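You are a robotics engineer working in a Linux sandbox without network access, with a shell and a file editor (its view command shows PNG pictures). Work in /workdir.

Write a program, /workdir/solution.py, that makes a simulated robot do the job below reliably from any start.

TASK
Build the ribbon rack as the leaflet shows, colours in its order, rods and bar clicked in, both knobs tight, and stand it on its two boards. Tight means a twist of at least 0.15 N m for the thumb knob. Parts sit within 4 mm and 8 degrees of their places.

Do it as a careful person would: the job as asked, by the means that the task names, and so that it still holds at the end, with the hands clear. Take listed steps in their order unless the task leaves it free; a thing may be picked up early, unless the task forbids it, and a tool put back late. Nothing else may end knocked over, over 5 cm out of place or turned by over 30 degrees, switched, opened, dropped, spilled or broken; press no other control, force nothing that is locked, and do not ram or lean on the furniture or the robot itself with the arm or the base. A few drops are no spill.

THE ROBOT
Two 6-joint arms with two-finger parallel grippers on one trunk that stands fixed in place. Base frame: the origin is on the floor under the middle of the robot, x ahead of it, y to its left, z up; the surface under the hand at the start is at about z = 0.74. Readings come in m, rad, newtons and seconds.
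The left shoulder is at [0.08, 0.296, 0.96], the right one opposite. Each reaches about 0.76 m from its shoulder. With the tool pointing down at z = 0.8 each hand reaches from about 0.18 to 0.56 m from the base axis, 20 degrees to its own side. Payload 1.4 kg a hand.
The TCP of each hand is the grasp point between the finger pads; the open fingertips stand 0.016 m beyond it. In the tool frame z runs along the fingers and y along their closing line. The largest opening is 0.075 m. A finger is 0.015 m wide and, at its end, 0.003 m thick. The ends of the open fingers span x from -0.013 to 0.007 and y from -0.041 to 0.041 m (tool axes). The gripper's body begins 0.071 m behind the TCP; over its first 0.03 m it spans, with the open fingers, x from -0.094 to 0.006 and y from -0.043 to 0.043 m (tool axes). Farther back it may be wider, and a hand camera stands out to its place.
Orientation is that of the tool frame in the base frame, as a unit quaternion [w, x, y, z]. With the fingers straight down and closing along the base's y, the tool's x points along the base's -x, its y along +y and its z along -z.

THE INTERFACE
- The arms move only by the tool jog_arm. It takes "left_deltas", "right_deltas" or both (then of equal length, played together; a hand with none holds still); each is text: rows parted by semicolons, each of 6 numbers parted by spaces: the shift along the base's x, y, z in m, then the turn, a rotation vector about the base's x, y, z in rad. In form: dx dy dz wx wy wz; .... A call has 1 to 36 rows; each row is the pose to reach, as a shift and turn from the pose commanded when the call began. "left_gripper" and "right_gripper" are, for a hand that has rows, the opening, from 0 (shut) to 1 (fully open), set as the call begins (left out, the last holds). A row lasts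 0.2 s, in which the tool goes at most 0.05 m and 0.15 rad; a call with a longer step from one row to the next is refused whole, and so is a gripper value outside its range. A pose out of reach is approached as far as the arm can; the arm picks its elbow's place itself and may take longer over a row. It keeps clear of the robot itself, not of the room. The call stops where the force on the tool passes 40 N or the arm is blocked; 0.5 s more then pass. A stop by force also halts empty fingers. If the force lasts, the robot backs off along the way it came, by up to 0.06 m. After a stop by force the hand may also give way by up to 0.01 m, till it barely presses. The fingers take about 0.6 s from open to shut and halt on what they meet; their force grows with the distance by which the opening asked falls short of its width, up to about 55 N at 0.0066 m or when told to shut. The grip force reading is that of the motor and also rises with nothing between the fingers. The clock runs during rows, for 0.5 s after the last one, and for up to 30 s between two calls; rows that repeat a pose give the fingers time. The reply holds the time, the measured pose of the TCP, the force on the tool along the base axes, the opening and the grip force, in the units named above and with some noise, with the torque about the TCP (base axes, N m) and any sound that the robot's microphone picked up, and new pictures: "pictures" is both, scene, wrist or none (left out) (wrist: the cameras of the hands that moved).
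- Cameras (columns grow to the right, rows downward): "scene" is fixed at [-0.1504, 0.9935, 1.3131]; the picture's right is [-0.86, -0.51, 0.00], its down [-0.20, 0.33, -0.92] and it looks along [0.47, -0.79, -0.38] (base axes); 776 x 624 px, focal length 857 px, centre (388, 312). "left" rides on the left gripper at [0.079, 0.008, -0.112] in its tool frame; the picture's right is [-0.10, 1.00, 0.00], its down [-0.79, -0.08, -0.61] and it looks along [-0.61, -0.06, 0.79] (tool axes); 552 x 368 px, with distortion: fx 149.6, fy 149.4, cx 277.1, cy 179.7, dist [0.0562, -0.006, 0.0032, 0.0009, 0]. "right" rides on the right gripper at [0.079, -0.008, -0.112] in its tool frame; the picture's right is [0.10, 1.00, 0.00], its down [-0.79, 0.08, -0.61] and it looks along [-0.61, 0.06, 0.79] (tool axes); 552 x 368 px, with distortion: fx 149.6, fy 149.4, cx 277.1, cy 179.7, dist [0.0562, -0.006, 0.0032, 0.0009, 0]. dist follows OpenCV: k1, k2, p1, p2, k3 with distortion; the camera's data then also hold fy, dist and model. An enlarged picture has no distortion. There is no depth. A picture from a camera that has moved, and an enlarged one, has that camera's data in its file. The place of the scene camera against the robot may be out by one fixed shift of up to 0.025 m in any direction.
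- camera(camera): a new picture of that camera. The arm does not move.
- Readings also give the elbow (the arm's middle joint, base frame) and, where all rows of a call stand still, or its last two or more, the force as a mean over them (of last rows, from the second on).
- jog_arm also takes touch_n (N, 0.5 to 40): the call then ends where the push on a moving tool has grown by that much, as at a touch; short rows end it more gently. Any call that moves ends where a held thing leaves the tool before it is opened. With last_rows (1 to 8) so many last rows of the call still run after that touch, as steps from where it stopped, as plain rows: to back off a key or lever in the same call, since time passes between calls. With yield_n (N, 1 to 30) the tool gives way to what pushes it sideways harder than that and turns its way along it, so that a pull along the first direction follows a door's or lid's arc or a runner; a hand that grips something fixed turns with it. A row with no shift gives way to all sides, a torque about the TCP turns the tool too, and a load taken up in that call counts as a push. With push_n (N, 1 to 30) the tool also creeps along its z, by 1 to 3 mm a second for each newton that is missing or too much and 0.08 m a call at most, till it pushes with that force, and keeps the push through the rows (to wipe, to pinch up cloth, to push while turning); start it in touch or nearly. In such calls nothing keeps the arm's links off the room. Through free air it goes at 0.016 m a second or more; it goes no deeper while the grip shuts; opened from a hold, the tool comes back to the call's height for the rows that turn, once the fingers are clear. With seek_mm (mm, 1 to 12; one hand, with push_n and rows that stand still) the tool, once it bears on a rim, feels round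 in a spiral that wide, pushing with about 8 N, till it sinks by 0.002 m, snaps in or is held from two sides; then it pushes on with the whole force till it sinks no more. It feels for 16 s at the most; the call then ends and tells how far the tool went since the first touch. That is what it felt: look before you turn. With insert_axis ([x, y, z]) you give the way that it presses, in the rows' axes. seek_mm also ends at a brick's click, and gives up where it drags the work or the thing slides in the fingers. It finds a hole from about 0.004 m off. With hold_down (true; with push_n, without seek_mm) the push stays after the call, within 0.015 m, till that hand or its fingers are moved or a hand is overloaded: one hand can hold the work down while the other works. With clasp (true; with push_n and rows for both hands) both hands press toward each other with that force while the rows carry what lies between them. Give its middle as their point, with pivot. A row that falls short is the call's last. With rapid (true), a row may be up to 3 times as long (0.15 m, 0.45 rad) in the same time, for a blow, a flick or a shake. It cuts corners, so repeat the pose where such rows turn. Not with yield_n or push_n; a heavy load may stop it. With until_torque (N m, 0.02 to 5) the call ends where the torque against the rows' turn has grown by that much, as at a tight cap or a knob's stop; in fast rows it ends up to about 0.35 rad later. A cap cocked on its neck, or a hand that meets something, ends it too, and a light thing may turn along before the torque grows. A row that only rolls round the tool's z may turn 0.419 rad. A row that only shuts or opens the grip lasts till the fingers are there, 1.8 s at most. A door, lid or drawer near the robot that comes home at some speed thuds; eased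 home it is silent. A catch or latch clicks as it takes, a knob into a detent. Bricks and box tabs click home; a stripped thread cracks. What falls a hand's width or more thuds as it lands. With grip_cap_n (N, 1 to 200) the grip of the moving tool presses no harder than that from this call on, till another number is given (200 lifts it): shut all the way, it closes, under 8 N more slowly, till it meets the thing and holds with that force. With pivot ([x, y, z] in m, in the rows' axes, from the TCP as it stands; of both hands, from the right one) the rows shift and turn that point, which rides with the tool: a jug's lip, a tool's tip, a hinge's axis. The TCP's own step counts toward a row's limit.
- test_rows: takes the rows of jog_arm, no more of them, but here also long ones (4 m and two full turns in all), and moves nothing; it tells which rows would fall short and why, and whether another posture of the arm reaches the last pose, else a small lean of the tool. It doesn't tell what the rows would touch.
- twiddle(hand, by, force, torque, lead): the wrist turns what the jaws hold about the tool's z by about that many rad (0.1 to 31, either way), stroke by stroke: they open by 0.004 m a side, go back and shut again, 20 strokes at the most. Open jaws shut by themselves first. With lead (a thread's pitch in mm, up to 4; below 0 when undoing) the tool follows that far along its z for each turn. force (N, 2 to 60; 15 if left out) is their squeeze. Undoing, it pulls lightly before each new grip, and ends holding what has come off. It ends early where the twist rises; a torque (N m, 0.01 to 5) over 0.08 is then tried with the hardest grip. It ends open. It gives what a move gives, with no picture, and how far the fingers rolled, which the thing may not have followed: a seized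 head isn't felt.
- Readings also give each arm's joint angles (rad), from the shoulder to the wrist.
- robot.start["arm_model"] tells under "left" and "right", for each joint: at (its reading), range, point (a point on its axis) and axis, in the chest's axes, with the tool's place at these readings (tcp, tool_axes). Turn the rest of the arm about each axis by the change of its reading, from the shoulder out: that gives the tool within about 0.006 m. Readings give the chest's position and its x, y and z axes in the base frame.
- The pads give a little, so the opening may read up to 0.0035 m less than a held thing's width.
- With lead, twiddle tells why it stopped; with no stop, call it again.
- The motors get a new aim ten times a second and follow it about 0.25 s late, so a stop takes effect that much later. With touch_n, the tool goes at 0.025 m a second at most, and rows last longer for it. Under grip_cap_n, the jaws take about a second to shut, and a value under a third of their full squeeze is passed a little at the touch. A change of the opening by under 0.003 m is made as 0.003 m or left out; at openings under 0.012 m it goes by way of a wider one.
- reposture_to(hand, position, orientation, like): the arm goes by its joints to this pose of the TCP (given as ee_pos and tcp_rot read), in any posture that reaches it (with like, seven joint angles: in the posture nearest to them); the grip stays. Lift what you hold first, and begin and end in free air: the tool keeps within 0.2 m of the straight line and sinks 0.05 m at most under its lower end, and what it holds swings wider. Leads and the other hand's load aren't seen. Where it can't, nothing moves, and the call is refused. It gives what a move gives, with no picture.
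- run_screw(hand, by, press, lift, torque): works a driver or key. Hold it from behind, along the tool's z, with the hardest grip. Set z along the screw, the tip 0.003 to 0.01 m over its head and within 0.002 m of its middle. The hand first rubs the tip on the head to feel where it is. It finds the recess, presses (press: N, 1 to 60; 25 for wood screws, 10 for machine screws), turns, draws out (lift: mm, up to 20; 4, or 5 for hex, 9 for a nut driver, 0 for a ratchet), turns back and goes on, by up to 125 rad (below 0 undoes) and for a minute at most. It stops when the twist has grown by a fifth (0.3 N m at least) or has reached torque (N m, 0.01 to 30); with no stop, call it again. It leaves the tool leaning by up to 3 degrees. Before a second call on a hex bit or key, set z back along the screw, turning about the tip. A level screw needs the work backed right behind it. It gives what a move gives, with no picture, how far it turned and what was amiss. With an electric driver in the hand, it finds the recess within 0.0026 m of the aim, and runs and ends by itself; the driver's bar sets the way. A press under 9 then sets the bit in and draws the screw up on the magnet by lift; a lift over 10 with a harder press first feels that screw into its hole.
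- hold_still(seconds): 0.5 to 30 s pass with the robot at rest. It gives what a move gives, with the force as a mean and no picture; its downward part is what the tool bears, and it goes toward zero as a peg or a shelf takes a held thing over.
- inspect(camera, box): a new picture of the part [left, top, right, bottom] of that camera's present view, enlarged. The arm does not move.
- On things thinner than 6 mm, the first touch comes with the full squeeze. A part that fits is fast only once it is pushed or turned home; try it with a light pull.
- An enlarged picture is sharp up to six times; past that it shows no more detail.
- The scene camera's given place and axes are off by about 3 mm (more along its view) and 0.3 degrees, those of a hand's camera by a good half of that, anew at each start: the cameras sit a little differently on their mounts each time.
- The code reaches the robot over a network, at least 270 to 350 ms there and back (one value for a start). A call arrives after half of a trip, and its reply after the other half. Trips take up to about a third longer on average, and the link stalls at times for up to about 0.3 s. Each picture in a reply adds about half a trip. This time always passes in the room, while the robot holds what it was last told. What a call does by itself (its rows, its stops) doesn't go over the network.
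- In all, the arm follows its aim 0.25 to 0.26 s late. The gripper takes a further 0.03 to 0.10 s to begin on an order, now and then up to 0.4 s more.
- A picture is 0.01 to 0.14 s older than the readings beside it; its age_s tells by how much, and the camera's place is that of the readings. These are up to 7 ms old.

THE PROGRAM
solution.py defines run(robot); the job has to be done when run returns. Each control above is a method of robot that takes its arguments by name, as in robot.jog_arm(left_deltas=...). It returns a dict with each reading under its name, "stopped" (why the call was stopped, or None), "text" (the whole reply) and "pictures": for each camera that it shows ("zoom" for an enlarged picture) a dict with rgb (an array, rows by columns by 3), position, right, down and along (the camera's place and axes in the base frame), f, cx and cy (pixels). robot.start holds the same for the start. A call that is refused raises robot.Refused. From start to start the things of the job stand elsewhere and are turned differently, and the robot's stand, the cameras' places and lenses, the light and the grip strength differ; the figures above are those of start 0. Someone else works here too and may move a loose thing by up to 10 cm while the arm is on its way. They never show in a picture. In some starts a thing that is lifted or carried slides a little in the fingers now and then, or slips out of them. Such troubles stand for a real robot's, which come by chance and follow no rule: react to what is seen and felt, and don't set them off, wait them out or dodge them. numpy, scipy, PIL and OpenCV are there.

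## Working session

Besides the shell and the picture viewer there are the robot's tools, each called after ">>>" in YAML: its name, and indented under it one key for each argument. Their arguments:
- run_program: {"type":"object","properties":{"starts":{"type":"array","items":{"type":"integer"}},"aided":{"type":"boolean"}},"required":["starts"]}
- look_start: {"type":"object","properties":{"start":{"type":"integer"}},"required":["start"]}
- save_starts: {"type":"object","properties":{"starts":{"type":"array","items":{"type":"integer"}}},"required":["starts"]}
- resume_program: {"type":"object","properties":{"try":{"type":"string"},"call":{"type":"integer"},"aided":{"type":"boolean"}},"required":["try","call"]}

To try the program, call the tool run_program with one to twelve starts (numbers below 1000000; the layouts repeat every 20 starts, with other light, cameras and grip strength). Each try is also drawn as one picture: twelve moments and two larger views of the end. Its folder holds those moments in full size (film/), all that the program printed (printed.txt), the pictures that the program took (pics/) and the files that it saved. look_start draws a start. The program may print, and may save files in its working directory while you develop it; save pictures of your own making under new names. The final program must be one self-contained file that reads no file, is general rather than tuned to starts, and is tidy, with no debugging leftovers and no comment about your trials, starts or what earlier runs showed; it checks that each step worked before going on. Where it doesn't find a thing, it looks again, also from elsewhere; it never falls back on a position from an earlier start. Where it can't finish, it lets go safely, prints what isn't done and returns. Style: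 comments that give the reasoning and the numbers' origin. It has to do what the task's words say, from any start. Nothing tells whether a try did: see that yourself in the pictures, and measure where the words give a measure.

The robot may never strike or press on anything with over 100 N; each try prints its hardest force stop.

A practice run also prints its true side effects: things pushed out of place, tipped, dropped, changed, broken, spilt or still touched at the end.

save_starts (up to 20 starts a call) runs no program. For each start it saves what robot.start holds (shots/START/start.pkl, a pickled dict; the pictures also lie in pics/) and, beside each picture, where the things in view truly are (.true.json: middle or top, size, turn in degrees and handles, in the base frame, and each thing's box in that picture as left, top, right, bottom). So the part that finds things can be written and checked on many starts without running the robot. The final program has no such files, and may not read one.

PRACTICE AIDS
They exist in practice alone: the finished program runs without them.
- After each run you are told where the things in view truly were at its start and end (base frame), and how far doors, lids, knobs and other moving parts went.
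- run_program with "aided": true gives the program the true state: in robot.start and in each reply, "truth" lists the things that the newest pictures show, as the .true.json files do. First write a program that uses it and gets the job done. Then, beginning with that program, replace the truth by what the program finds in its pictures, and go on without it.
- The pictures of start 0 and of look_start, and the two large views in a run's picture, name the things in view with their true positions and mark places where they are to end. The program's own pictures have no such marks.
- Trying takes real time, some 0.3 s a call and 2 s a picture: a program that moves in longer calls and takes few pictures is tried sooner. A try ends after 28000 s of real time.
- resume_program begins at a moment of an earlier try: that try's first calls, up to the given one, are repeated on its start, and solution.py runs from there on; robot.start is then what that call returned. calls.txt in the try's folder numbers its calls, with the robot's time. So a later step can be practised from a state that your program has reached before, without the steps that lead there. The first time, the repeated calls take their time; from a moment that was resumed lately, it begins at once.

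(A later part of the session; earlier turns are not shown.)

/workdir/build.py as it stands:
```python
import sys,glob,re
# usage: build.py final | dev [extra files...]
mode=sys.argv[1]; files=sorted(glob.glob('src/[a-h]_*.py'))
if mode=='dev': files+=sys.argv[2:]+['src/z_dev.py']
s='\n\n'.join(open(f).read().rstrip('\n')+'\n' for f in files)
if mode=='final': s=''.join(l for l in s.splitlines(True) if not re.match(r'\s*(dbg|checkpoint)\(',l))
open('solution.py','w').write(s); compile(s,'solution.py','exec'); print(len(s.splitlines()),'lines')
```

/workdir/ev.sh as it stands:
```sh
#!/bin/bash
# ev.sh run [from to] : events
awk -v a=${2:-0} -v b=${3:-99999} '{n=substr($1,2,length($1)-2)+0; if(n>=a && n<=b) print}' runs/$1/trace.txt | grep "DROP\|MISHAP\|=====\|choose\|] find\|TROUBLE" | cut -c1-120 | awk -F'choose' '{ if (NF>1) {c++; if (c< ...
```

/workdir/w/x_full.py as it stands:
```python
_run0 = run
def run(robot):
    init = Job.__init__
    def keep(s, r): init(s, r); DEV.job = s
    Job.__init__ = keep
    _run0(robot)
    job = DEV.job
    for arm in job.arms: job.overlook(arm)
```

>>> run_program:
  starts: [60,62,63,64,65,67,69,75,77,78]

```text
start 60: the program ran to its end; ended at 1656 s after 614 calls; force stops 0; side effects: none; picture: runs/034_start60/film.png
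truly, at the start (base frame, m): rack end board middle [0.434, 0.014, 0.747], turned 135.0 degrees; closing board middle [0.386, -0.151, 0.751], turned -89.0 degrees; ribbon roll middle [0.354, 0.196, 0.753], turned -91.0 degrees; ribbon roll middle [0.519, 0.277, 0.755], turned -91.0 degrees; ribbon roll middle [0.273, 0.282, 0.756], turned -91.0 degrees; ribbon roll middle [0.436, 0.195, 0.757], turned -91.0 degrees; ribbon roll middle [0.355, 0.28, 0.757], turned -91.0 degrees; ribbon roll middle [0.272, 0.198, 0.756], turned -91.0 degrees; ribbon roll middle [0.437, 0.279, 0.755], turned -91.0 degrees; ribbon roll middle [0.518, 0.193, 0.753], turned -91.0 degrees; reel rod middle [0.533, -0.186, 0.81], turned -89.0 degrees; thumb knob middle [0.399, -0.26, 0.751], turned 70.0 degrees; reel rod middle [0.534, -0.241, 0.81], turned -89.0 degrees; thumb knob middle [0.471, -0.236, 0.751], turned 37.0 degrees; guide bar middle [0.532, -0.131, 0.804], turned -89.0 degrees; reel tray middle [0.396, 0.237, 0.745], turned -91.0 degrees
truly, at the end (base frame, m): rack end board middle [0.321, 0.06, 0.769], turned 88.0 degrees; closing board middle [0.32, -0.046, 0.769], turned 124.0 degrees; ribbon roll middle [0.305, 0.044, 0.771], turned 179.0 degrees; ribbon roll middle [0.305, 0.024, 0.771], turned 179.0 degrees; ribbon roll middle [0.304, 0.001, 0.771], turned -1.0 degrees; ribbon roll middle [0.304, -0.024, 0.771], turned 179.0 degrees; ribbon roll middle [0.37, 0.039, 0.771], turned 179.0 degrees; ribbon roll middle [0.37, 0.014, 0.771], turned 179.0 degrees; ribbon roll middle [0.37, -0.009, 0.771], turned 179.0 degrees; ribbon roll middle [0.37, -0.029, 0.771], turned 179.0 degrees; reel rod middle [0.304, 0.0, 0.772], turned -1.0 degrees; thumb knob middle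 [0.303, -0.061, 0.771], turned -1.0 degrees; reel rod middle [0.37, -0.001, 0.772], turned -1.0 degrees; thumb knob middle [0.369, -0.062, 0.771], turned -1.0 degrees; guide bar middle [0.252, 0.008, 0.772], turned -1.0 degrees; reel tray middle [0.396, 0.237, 0.745], turned -91.0 degrees
The rack is built and stands on its boards.

start 62: the program ran to its end; ended at 1501 s after 590 calls; force stops 0; side effects: none; picture: runs/034_start62/film.png
truly, at the start (base frame, m): rack end board middle [0.512, 0.006, 0.747], turned -83.0 degrees; closing board middle [0.397, -0.19, 0.751], turned -90.0 degrees; ribbon roll middle [0.391, 0.151, 0.753], turned -91.0 degrees; ribbon roll middle [0.556, 0.232, 0.755], turned -91.0 degrees; ribbon roll middle [0.31, 0.237, 0.756], turned -91.0 degrees; ribbon roll middle [0.473, 0.15, 0.757], turned -91.0 degrees; ribbon roll middle [0.392, 0.235, 0.757], turned -91.0 degrees; ribbon roll middle [0.309, 0.153, 0.756], turned -91.0 degrees; ribbon roll middle [0.474, 0.234, 0.755], turned -91.0 degrees; ribbon roll middle [0.555, 0.148, 0.753], turned -91.0 degrees; reel rod middle [0.543, -0.227, 0.81], turned -90.0 degrees; thumb knob middle [0.476, -0.271, 0.751], turned 93.0 degrees; reel rod middle [0.543, -0.282, 0.81], turned -90.0 degrees; thumb knob middle [0.347, -0.383, 0.747], turned 63.0 degrees; guide bar middle [0.543, -0.172, 0.804], turned -90.0 degrees; reel tray middle [0.432, 0.192, 0.745], turned -91.0 degrees
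truly, at the end (base frame, m): rack end board middle [0.324, 0.064, 0.769], turned 90.0 degrees; closing board middle [0.326, -0.042, 0.769], turned 148.0 degrees; ribbon roll middle [0.309, 0.047, 0.771], turned -179.0 degrees; ribbon roll middle [0.309, 0.027, 0.771], turned -179.0 degrees; ribbon roll middle [0.309, 0.004, 0.771], turned 180.0 degrees; ribbon roll middle [0.31, -0.021, 0.771], turned -179.0 degrees; ribbon roll middle [0.375, 0.045, 0.771], turned -179.0 degrees; ribbon roll middle [0.375, 0.02, 0.771], turned -179.0 degrees; ribbon roll middle [0.376, -0.003, 0.771], turned -179.0 degrees; ribbon roll middle [0.376, -0.023, 0.771], turned -179.0 degrees; reel rod middle [0.309, 0.004, 0.772], turned 1.0 degrees; thumb knob middle [0.311, -0.057, 0.772], turned -178.0 degrees; reel rod middle [0.375, 0.005, 0.772], turned 1.0 degrees; thumb knob middle [0.377, -0.056, 0.772], turned -178.0 degrees; guide bar middle [0.257, 0.009, 0.772], turned 1.0 degrees; rod tray middle [0.431, -0.227, 0.749], turned -90.0 degrees
While putting on the blue roll: the blue roll is not where it was.
The rack is built and stands on its boards.

start 63: the program ran to its end; ended at 1676 s after 655 calls; force stops 0; side effects: none; picture: runs/034_start63/film.png
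truly, at the start (base frame, m): rack end board middle [0.451, 0.091, 0.747], turned 31.0 degrees; closing board middle [0.361, -0.098, 0.751], turned -90.0 degrees; ribbon roll middle [0.361, 0.251, 0.753], turned -87.0 degrees; ribbon roll middle [0.52, 0.344, 0.755], turned -87.0 degrees; ribbon roll middle [0.274, 0.33, 0.756], turned -87.0 degrees; ribbon roll middle [0.443, 0.255, 0.757], turned -87.0 degrees; ribbon roll middle [0.356, 0.335, 0.757], turned -87.0 degrees; ribbon roll middle [0.279, 0.246, 0.756], turned -87.0 degrees; ribbon roll middle [0.438, 0.339, 0.755], turned -87.0 degrees; ribbon roll middle [0.524, 0.26, 0.753], turned -87.0 degrees; reel rod middle [0.506, -0.135, 0.81], turned -90.0 degrees; thumb knob middle [0.331, -0.195, 0.751], turned 126.0 degrees; reel rod middle [0.506, -0.19, 0.81], turned -90.0 degrees; thumb knob middle [0.457, -0.189, 0.751], turned -172.0 degrees; guide bar middle [0.507, -0.08, 0.804], turned -90.0 degrees; reel tray middle [0.399, 0.295, 0.745], turned -87.0 degrees
truly, at the end (base frame, m): rack end board middle [0.317, 0.092, 0.769], turned 87.0 degrees; closing board middle [0.315, -0.014, 0.769], turned 139.0 degrees; ribbon roll middle [0.301, 0.076, 0.771], turned 178.0 degrees; ribbon roll middle [0.3, 0.056, 0.771], turned 178.0 degrees; ribbon roll middle [0.3, 0.033, 0.771], turned 179.0 degrees; ribbon roll middle [0.299, 0.008, 0.771], turned 178.0 degrees; ribbon roll middle [0.367, 0.071, 0.771], turned 178.0 degrees; ribbon roll middle [0.366, 0.046, 0.771], turned -1.0 degrees; ribbon roll middle [0.365, 0.023, 0.771], turned 178.0 degrees; ribbon roll middle [0.365, 0.001, 0.771], turned 179.0 degrees; reel rod middle [0.3, 0.033, 0.772], turned -1.0 degrees; thumb knob middle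 [0.364, -0.03, 0.772], turned 179.0 degrees; reel rod middle [0.366, 0.031, 0.772], turned -1.0 degrees; thumb knob middle [0.298, -0.028, 0.772], turned 179.0 degrees; guide bar middle [0.248, 0.041, 0.772], turned -1.0 degrees; reel tray middle [0.399, 0.295, 0.745], turned -87.0 degrees
The rack is built and stands on its boards.

start 64: the program ran to its end; ended at 1550 s after 607 calls; force stops 0; side effects: none; picture: runs/034_start64/film.png
truly, at the start (base frame, m): rack end board middle [0.466, 0.024, 0.747], turned -104.0 degrees; closing board middle [0.364, -0.123, 0.751], turned -96.0 degrees; ribbon roll middle [0.346, 0.18, 0.753], turned -87.0 degrees; ribbon roll middle [0.505, 0.273, 0.755], turned -87.0 degrees; ribbon roll middle [0.26, 0.259, 0.756], turned -87.0 degrees; ribbon roll middle [0.428, 0.184, 0.757], turned -87.0 degrees; ribbon roll middle [0.342, 0.264, 0.757], turned -87.0 degrees; ribbon roll middle [0.264, 0.175, 0.756], turned -87.0 degrees; ribbon roll middle [0.423, 0.268, 0.755], turned -87.0 degrees; ribbon roll middle [0.51, 0.189, 0.753], turned -87.0 degrees; reel rod middle [0.506, -0.175, 0.81], turned -96.0 degrees; thumb knob middle [0.358, -0.264, 0.747], turned 175.0 degrees; reel rod middle [0.5, -0.229, 0.81], turned -96.0 degrees; thumb knob middle [0.551, -0.317, 0.747], turned -179.0 degrees; guide bar middle [0.511, -0.12, 0.804], turned -96.0 degrees; reel tray middle [0.385, 0.224, 0.745], turned -87.0 degrees
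truly, at the end (base frame, m): rack end board middle [0.311, 0.072, 0.769], turned 89.0 degrees; closing board middle [0.311, -0.034, 0.769], turned 93.0 degrees; ribbon roll middle [0.295, 0.056, 0.771], turned 179.0 degrees; ribbon roll middle [0.294, 0.036, 0.771], turned 179.0 degrees; ribbon roll middle [0.294, 0.013, 0.771], turned 0.0 degrees; ribbon roll middle [0.294, -0.012, 0.771], turned 179.0 degrees; ribbon roll middle [0.36, 0.051, 0.771], turned 179.0 degrees; ribbon roll middle [0.36, 0.026, 0.771], turned 179.0 degrees; ribbon roll middle [0.36, 0.003, 0.771], turned 179.0 degrees; ribbon roll middle [0.36, -0.017, 0.771], turned 179.0 degrees; reel rod middle [0.294, 0.012, 0.772], turned 0.0 degrees; thumb knob middle [0.36, -0.049, 0.771], turned -179.0 degrees; reel rod middle [0.36, 0.012, 0.772], turned 0.0 degrees; thumb knob middle [0.294, -0.049, 0.771], turned 180.0 degrees; guide bar middle [0.242, 0.019, 0.772], turned 0.0 degrees; reel tray middle [0.385, 0.224, 0.745], turned -87.0 degrees
While putting on the blue roll: the blue roll is not where it was.
The rack is built and stands on its boards.

start 65: the program ran to its end; ended at 1609 s after 632 calls; force stops 0; side effects: none; picture: runs/034_start65/film.png
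truly, at the start (base frame, m): rack end board middle [0.422, -0.087, 0.747], turned -11.0 degrees; closing board middle [0.308, -0.26, 0.751], turned -87.0 degrees; ribbon roll middle [0.298, 0.083, 0.753], turned -93.0 degrees; ribbon roll middle [0.466, 0.159, 0.755], turned -93.0 degrees; ribbon roll middle [0.22, 0.171, 0.756], turned -93.0 degrees; ribbon roll middle [0.379, 0.079, 0.757], turned -93.0 degrees; ribbon roll middle [0.302, 0.167, 0.757], turned -93.0 degrees; ribbon roll middle [0.216, 0.087, 0.756], turned -93.0 degrees; ribbon roll middle [0.384, 0.163, 0.755], turned -93.0 degrees; ribbon roll middle [0.461, 0.075, 0.753], turned -93.0 degrees; reel rod middle [0.456, -0.289, 0.81], turned -87.0 degrees; thumb knob middle [0.5, -0.434, 0.747], turned -170.0 degrees; reel rod middle [0.459, -0.344, 0.81], turned -87.0 degrees; thumb knob middle [0.306, -0.444, 0.747], turned 31.0 degrees; guide bar middle [0.453, -0.234, 0.804], turned -87.0 degrees; reel tray middle [0.341, 0.123, 0.745], turned -93.0 degrees
truly, at the end (base frame, m): rack end board middle [0.324, 0.0, 0.769], turned 6.0 degrees; closing board middle [0.326, -0.106, 0.77], turned 178.0 degrees; ribbon roll middle [0.309, -0.017, 0.772], turned 1.0 degrees; ribbon roll middle [0.309, -0.037, 0.772], turned -179.0 degrees; ribbon roll middle [0.309, -0.06, 0.772], turned -179.0 degrees; ribbon roll middle [0.31, -0.086, 0.772], turned 1.0 degrees; ribbon roll middle [0.375, -0.02, 0.772], turned -179.0 degrees; ribbon roll middle [0.375, -0.045, 0.772], turned -179.0 degrees; ribbon roll middle [0.375, -0.068, 0.772], turned -179.0 degrees; ribbon roll middle [0.376, -0.088, 0.772], turned -179.0 degrees; reel rod middle [0.309, -0.06, 0.772], turned 1.0 degrees; thumb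 knob middle [0.31, -0.121, 0.772], turned -179.0 degrees; reel rod middle [0.375, -0.059, 0.773], turned 1.0 degrees; thumb knob middle [0.376, -0.12, 0.773], turned -179.0 degrees; guide bar middle [0.257, -0.055, 0.772], turned 1.0 degrees; rod tray middle [0.344, -0.295, 0.749], turned -87.0 degrees
The rack is built and stands on its boards.

start 67: the program ran to its end; ended at 1682 s after 653 calls; force stops 0; side effects: none; picture: runs/034_start67/film.png
truly, at the start (base frame, m): rack end board middle [0.41, 0.03, 0.747], turned 171.0 degrees; closing board middle [0.335, -0.159, 0.751], turned -93.0 degrees; ribbon roll middle [0.295, 0.19, 0.753], turned -88.0 degrees; ribbon roll middle [0.456, 0.279, 0.755], turned -88.0 degrees; ribbon roll middle [0.21, 0.271, 0.756], turned -88.0 degrees; ribbon roll middle [0.377, 0.192, 0.757], turned -88.0 degrees; ribbon roll middle [0.292, 0.273, 0.757], turned -88.0 degrees; ribbon roll middle [0.213, 0.187, 0.756], turned -88.0 degrees; ribbon roll middle [0.374, 0.276, 0.755], turned -88.0 degrees; ribbon roll middle [0.459, 0.195, 0.753], turned -88.0 degrees; reel rod middle [0.479, -0.202, 0.81], turned -93.0 degrees; thumb knob middle [0.361, -0.333, 0.747], turned -68.0 degrees; reel rod middle [0.477, -0.257, 0.81], turned -93.0 degrees; thumb knob middle [0.297, -0.339, 0.747], turned -79.0 degrees; guide bar middle [0.482, -0.147, 0.804], turned -93.0 degrees; reel tray middle [0.335, 0.233, 0.745], turned -88.0 degrees
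truly, at the end (base frame, m): rack end board middle [0.331, 0.069, 0.769], turned 89.0 degrees; closing board middle [0.334, -0.037, 0.769], turned 167.0 degrees; ribbon roll middle [0.315, 0.053, 0.771], turned 2.0 degrees; ribbon roll middle [0.316, 0.033, 0.771], turned -178.0 degrees; ribbon roll middle [0.317, 0.01, 0.771], turned -178.0 degrees; ribbon roll middle [0.317, -0.015, 0.771], turned -178.0 degrees; ribbon roll middle [0.381, 0.051, 0.771], turned 2.0 degrees; ribbon roll middle [0.382, 0.026, 0.771], turned 2.0 degrees; ribbon roll middle [0.383, 0.003, 0.771], turned -178.0 degrees; ribbon roll middle [0.384, -0.017, 0.771], turned -178.0 degrees; reel rod middle [0.383, 0.011, 0.772], turned 2.0 degrees; thumb knob middle [0.385, -0.05, 0.772], turned -178.0 degrees; reel rod middle [0.317, 0.009, 0.772], turned 2.0 degrees; thumb knob middle [0.319, -0.052, 0.772], turned -178.0 degrees; guide bar middle [0.264, 0.014, 0.772], turned 2.0 degrees; thumb nut middle [0.457, 0.563, 0.75], turned -90.0 degrees
While screwing a knob onto the middle rod: the knob is not where it was.
The rack is built and stands on its boards.

start 69: the program ran to its end; ended at 1567 s after 612 calls; force stops 0; side effects: none; picture: runs/034_start69/film.png
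truly, at the start (base frame, m): rack end board middle [0.344, -0.082, 0.747], turned 95.0 degrees; closing board middle [0.29, -0.206, 0.751], turned -88.0 degrees; ribbon roll middle [0.3, 0.141, 0.753], turned -93.0 degrees; ribbon roll middle [0.468, 0.217, 0.755], turned -93.0 degrees; ribbon roll middle [0.222, 0.229, 0.756], turned -93.0 degrees; ribbon roll middle [0.382, 0.137, 0.757], turned -93.0 degrees; ribbon roll middle [0.304, 0.225, 0.757], turned -93.0 degrees; ribbon roll middle [0.218, 0.145, 0.756], turned -93.0 degrees; ribbon roll middle [0.386, 0.221, 0.755], turned -93.0 degrees; ribbon roll middle [0.463, 0.133, 0.753], turned -93.0 degrees; reel rod middle [0.437, -0.238, 0.81], turned -88.0 degrees; thumb knob middle [0.516, -0.335, 0.747], turned 115.0 degrees; reel rod middle [0.439, -0.293, 0.81], turned -88.0 degrees; thumb knob middle [0.352, -0.377, 0.747], turned -24.0 degrees; guide bar middle [0.435, -0.183, 0.804], turned -88.0 degrees; reel tray middle [0.343, 0.181, 0.745], turned -93.0 degrees
truly, at the end (base frame, m): rack end board middle [0.312, 0.06, 0.769], turned 92.0 degrees; closing board middle [0.312, -0.046, 0.769], turned 89.0 degrees; ribbon roll middle [0.296, 0.044, 0.771], turned 171.0 degrees; ribbon roll middle [0.296, 0.024, 0.771], turned 180.0 degrees; ribbon roll middle [0.296, 0.001, 0.771], turned -180.0 degrees; ribbon roll middle [0.296, -0.024, 0.771], turned 179.0 degrees; ribbon roll middle [0.362, 0.04, 0.771], turned 167.0 degrees; ribbon roll middle [0.362, 0.015, 0.771], turned 0.0 degrees; ribbon roll middle [0.362, -0.008, 0.771], turned 179.0 degrees; ribbon roll middle [0.361, -0.028, 0.771], turned 180.0 degrees; reel rod middle [0.296, 0.0, 0.772], turned 0.0 degrees; thumb knob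 middle [0.295, -0.06, 0.771], turned 179.0 degrees; reel rod middle [0.362, 0.0, 0.772], turned 0.0 degrees; thumb knob middle [0.361, -0.061, 0.771], turned 0.0 degrees; guide bar middle [0.244, 0.007, 0.772], turned 0.0 degrees; thumb nut middle [0.457, 0.513, 0.75], turned -90.0 degrees
The rack is built and stands on its boards.

start 75: the program ran to its end; ended at 2040 s after 795 calls; force stops 0; side effects: none; picture: runs/034_start75/film.png
truly, at the start (base frame, m): rack end board middle [0.404, -0.039, 0.747], turned 79.0 degrees; closing board middle [0.348, -0.168, 0.751], turned -88.0 degrees; ribbon roll middle [0.356, 0.222, 0.753], turned -83.0 degrees; ribbon roll middle [0.508, 0.326, 0.755], turned -83.0 degrees; ribbon roll middle [0.264, 0.296, 0.756], turned -83.0 degrees; ribbon roll middle [0.437, 0.233, 0.757], turned -83.0 degrees; ribbon roll middle [0.345, 0.306, 0.757], turned -83.0 degrees; ribbon roll middle [0.274, 0.212, 0.756], turned -83.0 degrees; ribbon roll middle [0.427, 0.316, 0.755], turned -83.0 degrees; ribbon roll middle [0.518, 0.243, 0.753], turned -83.0 degrees; reel rod middle [0.495, -0.199, 0.81], turned -88.0 degrees; thumb knob middle [0.321, -0.24, 0.751], turned -129.0 degrees; reel rod middle [0.497, -0.254, 0.81], turned -88.0 degrees; thumb knob middle [0.358, -0.369, 0.747], turned 111.0 degrees; guide bar middle [0.493, -0.144, 0.804], turned -88.0 degrees; rod tray middle [0.383, -0.204, 0.749], turned -88.0 degrees
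truly, at the end (base frame, m): rack end board middle [0.332, 0.064, 0.769], turned 42.0 degrees; closing board middle [0.332, -0.042, 0.769], turned 176.0 degrees; ribbon roll middle [0.316, 0.048, 0.771], turned 180.0 degrees; ribbon roll middle [0.316, 0.028, 0.771], turned 180.0 degrees; ribbon roll middle [0.316, 0.005, 0.771], turned -1.0 degrees; ribbon roll middle [0.316, -0.02, 0.771], turned 180.0 degrees; ribbon roll middle [0.382, 0.044, 0.771], turned 180.0 degrees; ribbon roll middle [0.382, 0.019, 0.771], turned 0.0 degrees; ribbon roll middle [0.382, -0.004, 0.771], turned 180.0 degrees; ribbon roll middle [0.382, -0.024, 0.771], turned 180.0 degrees; reel rod middle [0.382, 0.004, 0.772], turned 0.0 degrees; thumb knob middle [0.381, -0.057, 0.772], turned 180.0 degrees; reel rod middle [0.316, 0.005, 0.772], turned 0.0 degrees; thumb knob middle [0.315, -0.056, 0.772], turned 180.0 degrees; guide bar middle [0.264, 0.012, 0.772], turned 0.0 degrees; reel tray middle [0.391, 0.269, 0.745], turned -83.0 degrees
While putting on the closing board: the closing board is not where it was.
While screwing a knob onto the far rod: the teal board is not where it was.
While screwing a knob onto the far rod: the knob is not down and tight.
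While screwing a knob onto the far rod: the knob is not down and tight.
While screwing a knob onto the far rod: the knob is not down and tight.
While screwing a knob onto the far rod: the knob is not down and tight.
While screwing a knob onto the far rod: the knob is not down and tight.
While screwing a knob onto the middle rod: the teal board is not in the fingers.
The rack is built and stands on its boards.

start 77: the program ran to its end; ended at 1543 s after 596 calls; force stops 0; side effects: none; picture: runs/034_start77/film.png
truly, at the start (base frame, m): rack end board middle [0.42, 0.005, 0.747], turned -1.0 degrees; closing board middle [0.361, -0.218, 0.751], turned -90.0 degrees; ribbon roll middle [0.361, 0.175, 0.753], turned -87.0 degrees; ribbon roll middle [0.52, 0.267, 0.755], turned -87.0 degrees; ribbon roll middle [0.275, 0.255, 0.756], turned -87.0 degrees; ribbon roll middle [0.442, 0.18, 0.757], turned -87.0 degrees; ribbon roll middle [0.356, 0.259, 0.757], turned -87.0 degrees; ribbon roll middle [0.279, 0.171, 0.756], turned -87.0 degrees; ribbon roll middle [0.438, 0.263, 0.755], turned -87.0 degrees; ribbon roll middle [0.524, 0.184, 0.753], turned -87.0 degrees; reel rod middle [0.507, -0.255, 0.81], turned -90.0 degrees; thumb knob middle [0.489, -0.392, 0.747], turned -138.0 degrees; reel rod middle [0.507, -0.31, 0.81], turned -90.0 degrees; thumb knob middle [0.314, -0.276, 0.751], turned -29.0 degrees; guide bar middle [0.507, -0.2, 0.804], turned -90.0 degrees; reel tray middle [0.399, 0.219, 0.745], turned -87.0 degrees
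truly, at the end (base frame, m): rack end board middle [0.311, 0.065, 0.769], turned 91.0 degrees; closing board middle [0.313, -0.041, 0.769], turned 111.0 degrees; ribbon roll middle [0.295, 0.049, 0.771], turned -179.0 degrees; ribbon roll middle [0.296, 0.029, 0.771], turned -179.0 degrees; ribbon roll middle [0.296, 0.006, 0.771], turned -178.0 degrees; ribbon roll middle [0.297, -0.019, 0.771], turned -179.0 degrees; ribbon roll middle [0.362, 0.046, 0.771], turned -179.0 degrees; ribbon roll middle [0.362, 0.022, 0.771], turned 180.0 degrees; ribbon roll middle [0.363, -0.001, 0.771], turned -179.0 degrees; ribbon roll middle [0.363, -0.021, 0.771], turned -179.0 degrees; reel rod middle [0.362, 0.007, 0.772], turned 2.0 degrees; thumb knob middle [0.298, -0.056, 0.771], turned 6.0 degrees; reel rod middle [0.296, 0.005, 0.772], turned 2.0 degrees; thumb knob middle [0.364, -0.054, 0.771], turned 2.0 degrees; guide bar middle [0.244, 0.01, 0.772], turned 1.0 degrees; rod tray middle [0.395, -0.255, 0.749], turned -90.0 degrees
The rack is built and stands on its boards.

start 78: the program ran to its end; ended at 1650 s after 624 calls; force stops 0; side effects: none; picture: runs/034_start78/film.png
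truly, at the start (base frame, m): rack end board middle [0.548, -0.035, 0.747], turned -139.0 degrees; closing board middle [0.385, -0.213, 0.751], turned -86.0 degrees; ribbon roll middle [0.407, 0.152, 0.753], turned -84.0 degrees; ribbon roll middle [0.562, 0.252, 0.755], turned -84.0 degrees; ribbon roll middle [0.317, 0.227, 0.756], turned -84.0 degrees; ribbon roll middle [0.489, 0.16, 0.757], turned -84.0 degrees; ribbon roll middle [0.399, 0.235, 0.757], turned -84.0 degrees; ribbon roll middle [0.326, 0.144, 0.756], turned -84.0 degrees; ribbon roll middle [0.48, 0.244, 0.755], turned -84.0 degrees; ribbon roll middle [0.57, 0.168, 0.753], turned -84.0 degrees; reel rod middle [0.533, -0.241, 0.81], turned -86.0 degrees; thumb knob middle [0.396, -0.269, 0.751], turned -94.0 degrees; reel rod middle [0.537, -0.296, 0.81], turned -86.0 degrees; thumb knob middle [0.408, -0.319, 0.751], turned 17.0 degrees; guide bar middle [0.53, -0.186, 0.804], turned -86.0 degrees; reel tray middle [0.444, 0.198, 0.745], turned -84.0 degrees
truly, at the end (base frame, m): rack end board middle [0.32, 0.059, 0.769], turned 9.0 degrees; closing board middle [0.321, -0.047, 0.769], turned 174.0 degrees; ribbon roll middle [0.304, 0.043, 0.772], turned 180.0 degrees; ribbon roll middle [0.304, 0.023, 0.772], turned -180.0 degrees; ribbon roll middle [0.304, 0.0, 0.772], turned 0.0 degrees; ribbon roll middle [0.304, -0.025, 0.772], turned 180.0 degrees; ribbon roll middle [0.37, 0.039, 0.772], turned -180.0 degrees; ribbon roll middle [0.37, 0.014, 0.772], turned -180.0 degrees; ribbon roll middle [0.37, -0.009, 0.772], turned -180.0 degrees; ribbon roll middle [0.37, -0.03, 0.772], turned -180.0 degrees; reel rod middle [0.304, -0.001, 0.772], turned 0.0 degrees; thumb knob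 middle [0.304, -0.062, 0.772], turned 0.0 degrees; reel rod middle [0.37, -0.001, 0.773], turned 0.0 degrees; thumb knob middle [0.37, -0.062, 0.773], turned -180.0 degrees; guide bar middle [0.252, 0.005, 0.772], turned 0.0 degrees; rod tray middle [0.421, -0.248, 0.749], turned -86.0 degrees
The rack is built and stands on its boards.
```

View /workdir/runs/034_start75/film.png

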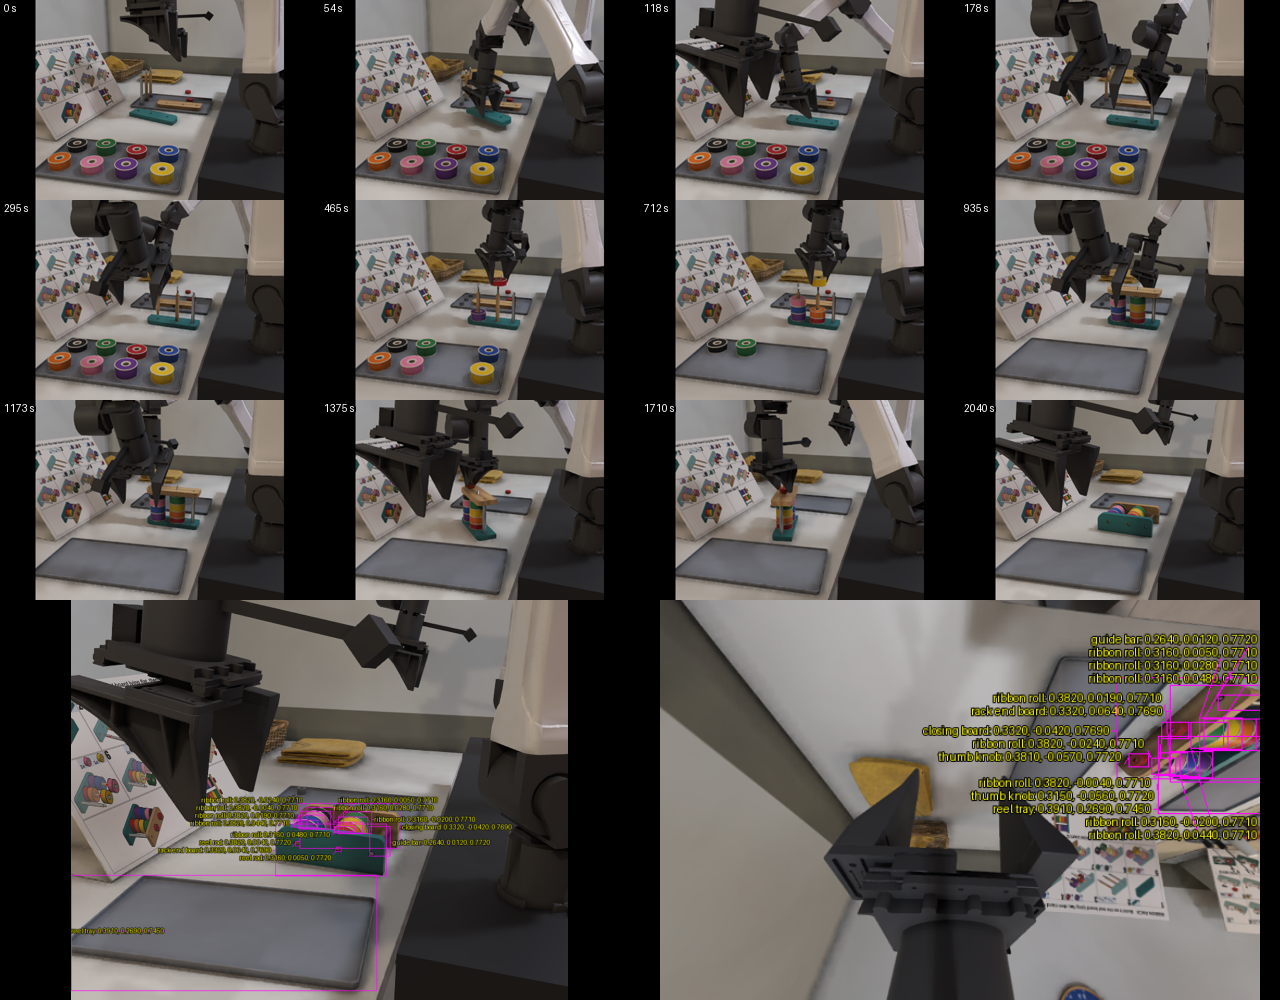

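```bash
cd /workdir; ls runs/034_start75 runs/034_start75/film; cat runs/034_start75/printed.txt; awk '{printf "%s:%s:%s ", $1, $2, substr($4,1,3)}' runs/034_start75/calls.txt | cut -c5200-12000; ls runs/034_start75/pics | tail -5; cat runs/034_start75/pics/$(ls runs/034_start75/pics | grep json | tail -1)
```

```text
runs/034_start75:
calls.txt
film
film.png
pics
printed.txt
solution.py

runs/034_start75/film:
00_0s.png
01_54s.png
02_118s.png
03_178s.png
04_295s.png
05_465s.png
06_712s.png
07_935s.png
08_1173s.png
09_1375s.png
10_1710s.png
11_2040s.png
While putting on the closing board: the closing board is not where it was.
While screwing a knob onto the far rod: the teal board is not where it was.
While screwing a knob onto the far rod: the knob is not down and tight.
While screwing a knob onto the far rod: the knob is not down and tight.
While screwing a knob onto the far rod: the knob is not down and tight.
While screwing a knob onto the far rod: the knob is not down and tight.
While screwing a knob onto the far rod: the knob is not down and tight.
While screwing a knob onto the middle rod: the teal board is not in the fingers.
The rack is built and stands on its boards.
1:ins 385:918.8:jog 386:919.1:ins 387:923.0:jog 388:927.6:jog 389:927.9:ins 390:931.8:jog 391:933.0:jog 392:935.2:jog 393:935.5:ins 394:942.6:jog 395:942.9:ins 396:943.4:ins 397:944.0:ins 398:944.8:ins 399:949.0:jog 400:949.3:ins 401:950.2:ins 402:950.9:ins 403:955.0:jog 404:957.8:jog 405:959.4:jog 406:960.6:jog 407:962.4:jog 408:962.7:ins 409:963.4:ins 410:971.1:jog 411:971.4:ins 412:971.9:ins 413:975.9:jog 414:977.1:jog 415:980.3:jog 416:988.4:jog 417:991.6:jog 418:992.8:jog 419:1000.9:jog 420:1001.1:ins 421:1001.8:ins 422:1005.6:jog 423:1006.8:jog 424:1010.0:jog 425:1018.5:jog 426:1021.7:jog 427:1022.9:jog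 428:1030.9:jog 429:1031.2:ins 430:1031.8:ins 431:1035.7:jog 432:1037.1:jog 433:1040.3:jog 434:1048.4:jog 435:1051.6:jog 436:1052.8:jog 437:1060.9:jog 438:1061.2:ins 439:1061.8:ins 440:1065.7:jog 441:1066.9:jog 442:1070.1:jog 443:1079.0:jog 444:1082.3:jog 445:1083.5:jog 446:1091.5:jog 447:1091.8:ins 448:1092.4:ins 449:1096.3:jog 450:1098.0:jog 451:1101.3:jog 452:1111.0:jog 453:1114.2:jog 454:1115.4:jog 455:1123.4:jog 456:1123.8:ins 457:1124.4:ins 458:1128.3:jog 459:1130.0:jog 460:1133.2:jog 461:1141.3:jog 462:1144.5:jog 463:1145.8:jog 464:1153.8:jog 465:1154.1:ins 466:1154.8:ins 467:1158.6:jog 468:1159.8:jog 469:1163.0:jog 470:1173.2:jog 471:1176.4:jog 472:1177.6:jog 473:1185.6:jog 474:1185.9:ins 475:1186.5:ins 476:1190.4:jog 477:1192.1:jog 478:1195.3:jog 479:1202.3:jog 480:1208.1:jog 481:1209.9:jog 482:1211.5:jog 483:1213.1:jog 484:1214.7:jog 485:1216.4:jog 486:1218.0:jog 487:1219.6:jog 488:1221.2:jog 489:1222.8:jog 490:1224.5:jog 491:1226.1:jog 492:1227.8:jog 493:1229.4:jog 494:1231.0:jog 495:1232.6:jog 496:1238.6:jog 497:1239.8:jog 498:1241.8:jog 499:1242.1:ins 500:1242.8:ins 501:1243.4:ins 502:1249.5:jog 503:1254.8:jog 504:1255.1:cam 505:1255.8:ins 506:1256.5:ins 507:1261.5:jog 508:1269.6:jog 509:1271.2:jog 510:1271.5:ins 511:1272.2:ins 512:1276.0:jog 513:1279.6:jog 514:1280.9:jog 515:1284.1:jog 516:1285.4:jog 517:1292.2:jog 518:1294.0:jog 519:1295.7:jog 520:1301.7:jog 521:1302.9:jog 522:1304.9:jog 523:1305.2:ins 524:1305.8:ins 525:1306.4:ins 526:1312.0:jog 527:1312.3:ins 528:1312.9:ins 529:1316.7:jog 530:1320.3:jog 531:1321.5:jog 532:1324.9:jog 533:1326.1:jog 534:1333.0:jog 535:1334.6:jog 536:1336.2:jog 537:1337.8:jog 538:1339.4:jog 539:1341.0:jog 540:1347.0:jog 541:1348.2:jog 542:1350.1:jog 543:1350.4:ins 544:1351.1:ins 545:1356.7:jog 546:1357.0:ins 547:1357.5:ins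 548:1361.4:jog 549:1365.0:jog 550:1368.7:jog 551:1369.9:jog 552:1373.3:jog 553:1374.6:jog 554:1381.4:jog 555:1383.1:jog 556:1384.7:jog 557:1386.3:jog 558:1392.5:jog 559:1393.7:jog 560:1395.7:jog 561:1396.0:ins 562:1396.6:ins 563:1397.2:ins 564:1402.9:jog 565:1403.2:ins 566:1403.8:ins 567:1407.7:jog 568:1411.3:jog 569:1412.5:jog 570:1415.7:jog 571:1417.0:jog 572:1424.0:jog 573:1425.6:jog 574:1427.2:jog 575:1433.8:jog 576:1435.0:jog 577:1436.8:jog 578:1437.1:ins 579:1437.8:ins 580:1445.2:jog 581:1453.1:jog 582:1453.4:ins 583:1454.0:ins 584:1457.9:jog 585:1461.5:jog 586:1462.7:jog 587:1466.1:jog 588:1467.7:jog 589:1474.5:jog 590:1476.2:jog 591:1477.9:jog 592:1484.1:jog 593:1485.3:jog 594:1487.3:jog 595:1487.6:ins 596:1488.3:ins 597:1489.0:ins 598:1489.7:ins 599:1495.3:jog 600:1495.6:ins 601:1496.2:ins 602:1500.1:jog 603:1503.7:jog 604:1507.3:jog 605:1508.5:jog 606:1511.7:jog 607:1513.1:jog 608:1519.9:jog 609:1521.7:jog 610:1523.3:jog 611:1524.9:jog 612:1526.5:jog 613:1528.2:jog 614:1534.2:jog 615:1535.4:jog 616:1537.2:jog 617:1537.5:ins 618:1538.2:ins 619:1539.0:ins 620:1539.7:ins 621:1548.6:jog 622:1549.8:jog 623:1550.1:ins 624:1554.0:jog 625:1557.6:jog 626:1561.2:jog 627:1566.2:jog 628:1566.5:ins 629:1568.5:jog 630:1570.8:jog 631:1571.2:ins 632:1573.7:jog 633:1577.8:jog 634:1578.1:cam 635:1578.8:ins 636:1593.0:jog 637:1593.4:ins 638:1597.2:jog 639:1601.8:jog 640:1602.2:ins 641:1603.6:jog 642:1605.8:jog 643:1606.1:ins 644:1612.8:jog 645:1620.7:jog 646:1621.0:ins 647:1626.5:jog 648:1626.8:ins 649:1627.4:ins 650:1628.0:ins 651:1632.2:jog 652:1632.6:ins 653:1633.4:ins 654:1634.0:ins 655:1638.0:jog 656:1639.6:jog 657:1639.9:ins 658:1643.5:jog 659:1645.1:jog 660:1645.4:ins 661:1649.0:jog 662:1650.6:jog 663:1650.9:ins 664:1654.2:jog 665:1657.0:jog 666:1658.7:jog 667:1659.9:jog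 668:1661.9:jog 669:1662.2:ins 670:1662.9:ins 671:1669.6:jog 672:1677.7:jog 673:1679.7:jog 674:1680.0:ins 675:1680.6:ins 676:1684.5:jog 677:1685.9:jog 678:1689.0:jog 679:1697.4:jog 680:1700.5:jog 681:1701.7:jog 682:1709.7:jog 683:1710.0:ins 684:1710.7:ins 685:1714.5:jog 686:1718.1:jog 687:1719.3:jog 688:1722.3:jog 689:1732.8:jog 690:1735.8:jog 691:1737.0:jog 692:1745.0:jog 693:1745.4:ins 694:1746.0:ins 695:1749.9:jog 696:1751.1:jog 697:1754.1:jog 698:1763.8:jog 699:1766.8:jog 700:1768.0:jog 701:1776.1:jog 702:1776.3:ins 703:1777.0:ins 704:1778.5:jog 705:1781.5:jog 706:1791.6:jog 707:1794.6:jog 708:1795.8:jog 709:1803.8:jog 710:1804.2:ins 711:1804.8:ins 712:1808.7:jog 713:1810.0:jog 714:1813.0:jog 715:1824.3:jog 716:1827.3:jog 717:1828.5:jog 718:1836.5:jog 719:1836.8:ins 720:1837.4:ins 721:1839.4:jog 722:1842.4:jog 723:1853.3:jog 724:1856.3:jog 725:1857.5:jog 726:1865.5:jog 727:1865.8:ins 728:1866.5:ins 729:1868.0:jog 730:1871.2:jog 731:1881.7:jog 732:1884.7:jog 733:1885.9:jog 734:1893.9:jog 735:1894.2:ins 736:1894.8:ins 737:1898.7:jog 738:1900.0:jog 739:1903.0:jog 740:1907.9:jog 741:1913.1:jog 742:1914.7:jog 743:1916.3:jog 744:1917.9:jog 745:1919.6:jog 746:1921.2:jog 747:1926.2:jog 748:1927.4:jog 749:1929.4:jog 750:1929.8:ins 751:1930.4:ins 752:1936.3:jog 753:1936.6:ins 754:1940.5:jog 755:1944.1:jog 756:1949.2:jog 757:1949.5:ins 758:1951.5:jog 759:1953.7:jog 760:1954.0:ins 761:1961.2:jog 762:1961.5:ins 763:1964.7:jog 764:1966.3:jog 765:1967.9:jog 766:1969.1:jog 767:1971.1:jog 768:1971.4:ins 769:1977.0:jog 770:1984.2:jog 771:1984.5:ins 772:1985.1:ins 773:1989.2:jog 774:1989.6:ins 775:1990.2:ins 776:1994.9:jog 777:1995.3:ins 778:1997.7:jog 779:2000.9:jog 780:2001.9:jog 781:2003.5:jog 782:2003.8:ins 783:2012.2:jog 784:2013.2:jog 785:2013.5:ins 786:2014.1:ins 787:2018.0:jog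 788:2021.1:jog 789:2022.7:jog 790:2024.3:jog 791:2025.5:jog 792:2027.5:jog 793:2027.8:ins 794:2034.2:jog 795:2039.5:jog 
850_zoom.png
851_zoom.json
851_zoom.png
858_zoom.json
858_zoom.png
{"position": [0.2491, -0.0388, 0.9505], "right": [0.1673, 0.9857, -0.0159], "down": [0.7054, -0.1084, 0.7005], "along": [0.6888, -0.1284, -0.7135], "f": 284.1, "cx": 173.7, "cy": 323.0, "age_s": 0.04}
```

```bash
cd /workdir; cp solution.py w/final_034.py; python build.py dev w/x_full.py
```

```text
2124 lines
```

>>> run_program:
  starts: [75]
  aided: true

```text
start 75: the program ran to its end; ended at 1725 s after 670 calls; force stops 0; side effects: none; picture: runs/035_start75/film.png
truly, at the start (base frame, m): rack end board middle [0.404, -0.039, 0.747], turned 79.0 degrees; closing board middle [0.348, -0.168, 0.751], turned -88.0 degrees; ribbon roll middle [0.356, 0.222, 0.753], turned -83.0 degrees; ribbon roll middle [0.508, 0.326, 0.755], turned -83.0 degrees; ribbon roll middle [0.264, 0.296, 0.756], turned -83.0 degrees; ribbon roll middle [0.437, 0.233, 0.757], turned -83.0 degrees; ribbon roll middle [0.345, 0.306, 0.757], turned -83.0 degrees; ribbon roll middle [0.274, 0.212, 0.756], turned -83.0 degrees; ribbon roll middle [0.427, 0.316, 0.755], turned -83.0 degrees; ribbon roll middle [0.518, 0.243, 0.753], turned -83.0 degrees; reel rod middle [0.495, -0.199, 0.81], turned -88.0 degrees; thumb knob middle [0.321, -0.24, 0.751], turned -129.0 degrees; reel rod middle [0.497, -0.254, 0.81], turned -88.0 degrees; thumb knob middle [0.358, -0.369, 0.747], turned 111.0 degrees; guide bar middle [0.493, -0.144, 0.804], turned -88.0 degrees; rod tray middle [0.383, -0.204, 0.749], turned -88.0 degrees
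truly, at the end (base frame, m): rack end board middle [0.331, 0.065, 0.769], turned 92.0 degrees; closing board middle [0.332, -0.041, 0.769], turned 90.0 degrees; ribbon roll middle [0.315, 0.049, 0.771], turned 179.0 degrees; ribbon roll middle [0.315, 0.029, 0.771], turned 179.0 degrees; ribbon roll middle [0.315, 0.006, 0.771], turned 0.0 degrees; ribbon roll middle [0.315, -0.019, 0.771], turned -1.0 degrees; ribbon roll middle [0.381, 0.045, 0.771], turned 180.0 degrees; ribbon roll middle [0.381, 0.02, 0.771], turned 0.0 degrees; ribbon roll middle [0.381, -0.003, 0.771], turned 179.0 degrees; ribbon roll middle [0.381, -0.024, 0.771], turned 179.0 degrees; reel rod middle [0.381, 0.006, 0.772], turned 0.0 degrees; thumb knob middle [0.315, -0.055, 0.771], turned 179.0 degrees; reel rod middle [0.315, 0.006, 0.772], turned 0.0 degrees; thumb knob middle [0.381, -0.055, 0.771], turned -180.0 degrees; guide bar middle [0.263, 0.012, 0.772], turned 0.0 degrees; rod tray middle [0.383, -0.204, 0.749], turned -88.0 degrees
While putting on the green roll: the green roll is not in the fingers.
While putting on the green roll: the green roll is not where it was.
While putting on the green roll: the green roll is not where it was.
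The rack is built and stands on its boards.
calls 670 pics 271 cpu 83
```

```bash
cd /workdir; awk '/===== screwing/{printf "\n%s: ", substr($3,26,3)} / stroke /{printf "|%.1f ", $5 } / twist /{gsub(/[\[\]]/," "); printf "%s ", $5} /tight, gap/{printf "gap %.1f", $4} /MISHAP/{printf "MISHAP "}' runs/035_start75/trace.txt; echo; grep -B5 "tight, gap" runs/035_start75/trace.txt | grep match; ./ev.sh 035_start75 | grep -A12 "green_roll" | head -20
```

```text
MISHAP MISHAP MISHAP 
far: |4.2 |3.7 |3.3 |2.8 |2.2 |1.8 |1.4 |1.0 0.16 0.15 0.2 0.23 0.25 gap -0.1
mid: |3.9 |3.5 |3.3 |2.8 |2.3 |1.9 |1.4 |0.8 0.05 0.12 0.2 0.29 0.3 gap -0.1
[535]     match teal board q 0.92 n 445 s 1.8 mm [ 0.6  1.6 -0.4] deg [-0.2  0.3 -0.1] f 295
[536]     match knob q 1.00 n 147 s 4.0 mm [-0.9 -0.3 -1.2] deg [ 0.1 -0.2 -0.1] f 856
[639]     match teal board q 0.88 n 348 s 0.9 mm [-0.  -0.7  0. ] deg [-0.   0.2  1.4] f 367
[640]     match knob q 0.99 n 146 s 3.2 mm [-0.7 -0.1 -1.1] deg [-0.  -0.1  0. ] f 848
[337] ===== putting_on_the_green_roll t 784 cpu 33
[337] choose green roll 6.83 left [425. 230. 765.] yaw -15 pitch 8
[345] MISHAP the green roll is not in the fingers
[345] find green roll
[348] choose green roll 5.32 right [312.  61. 760.] yaw 90 pitch 18
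[355] MISHAP the green roll is not where it was
[355] find green roll
[359] choose green roll 4.98 right [311.  60. 760.] yaw 90 pitch 18
[365] MISHAP the green roll is not where it was
[365] find green roll
[368] choose green roll 6.31 left [397.  63. 761.] yaw 15 pitch -8
[401] ===== putting_on_the_closing_board t 971 cpu 62
[401] choose closing board 6.82 right [ 335. -172.  765.] yaw 2 pitch 10
```

```bash
cd /workdir; python - <<'EOF'
import glob,cv2,numpy as np,json
fs=sorted(glob.glob('runs/034_start75/pics/*.png'))
calls=[l.split() for l in open('runs/034_start75/calls.txt')]
pc=[int(c[0]) for c in calls if c[3] in('inspect','camera')]
fs=[f for f in fs if '/000_' not in f]; print(len(fs),len(pc))
M=dict(zip(pc,fs)); tiles=[]
for n in (475,501,505,506,511,525,544,563,579,598,620,635):
    im=cv2.resize(cv2.imread(M[n]),(414,276)); cv2.putText(im,str(n),(2,14),0,.5,(0,255,255)); tiles.append(im)
cv2.imwrite('w/m.png',np.vstack([np.hstack(tiles[i:i+4]) for i in range(0,12,4)]))
EOF
```

```text
296 296
```

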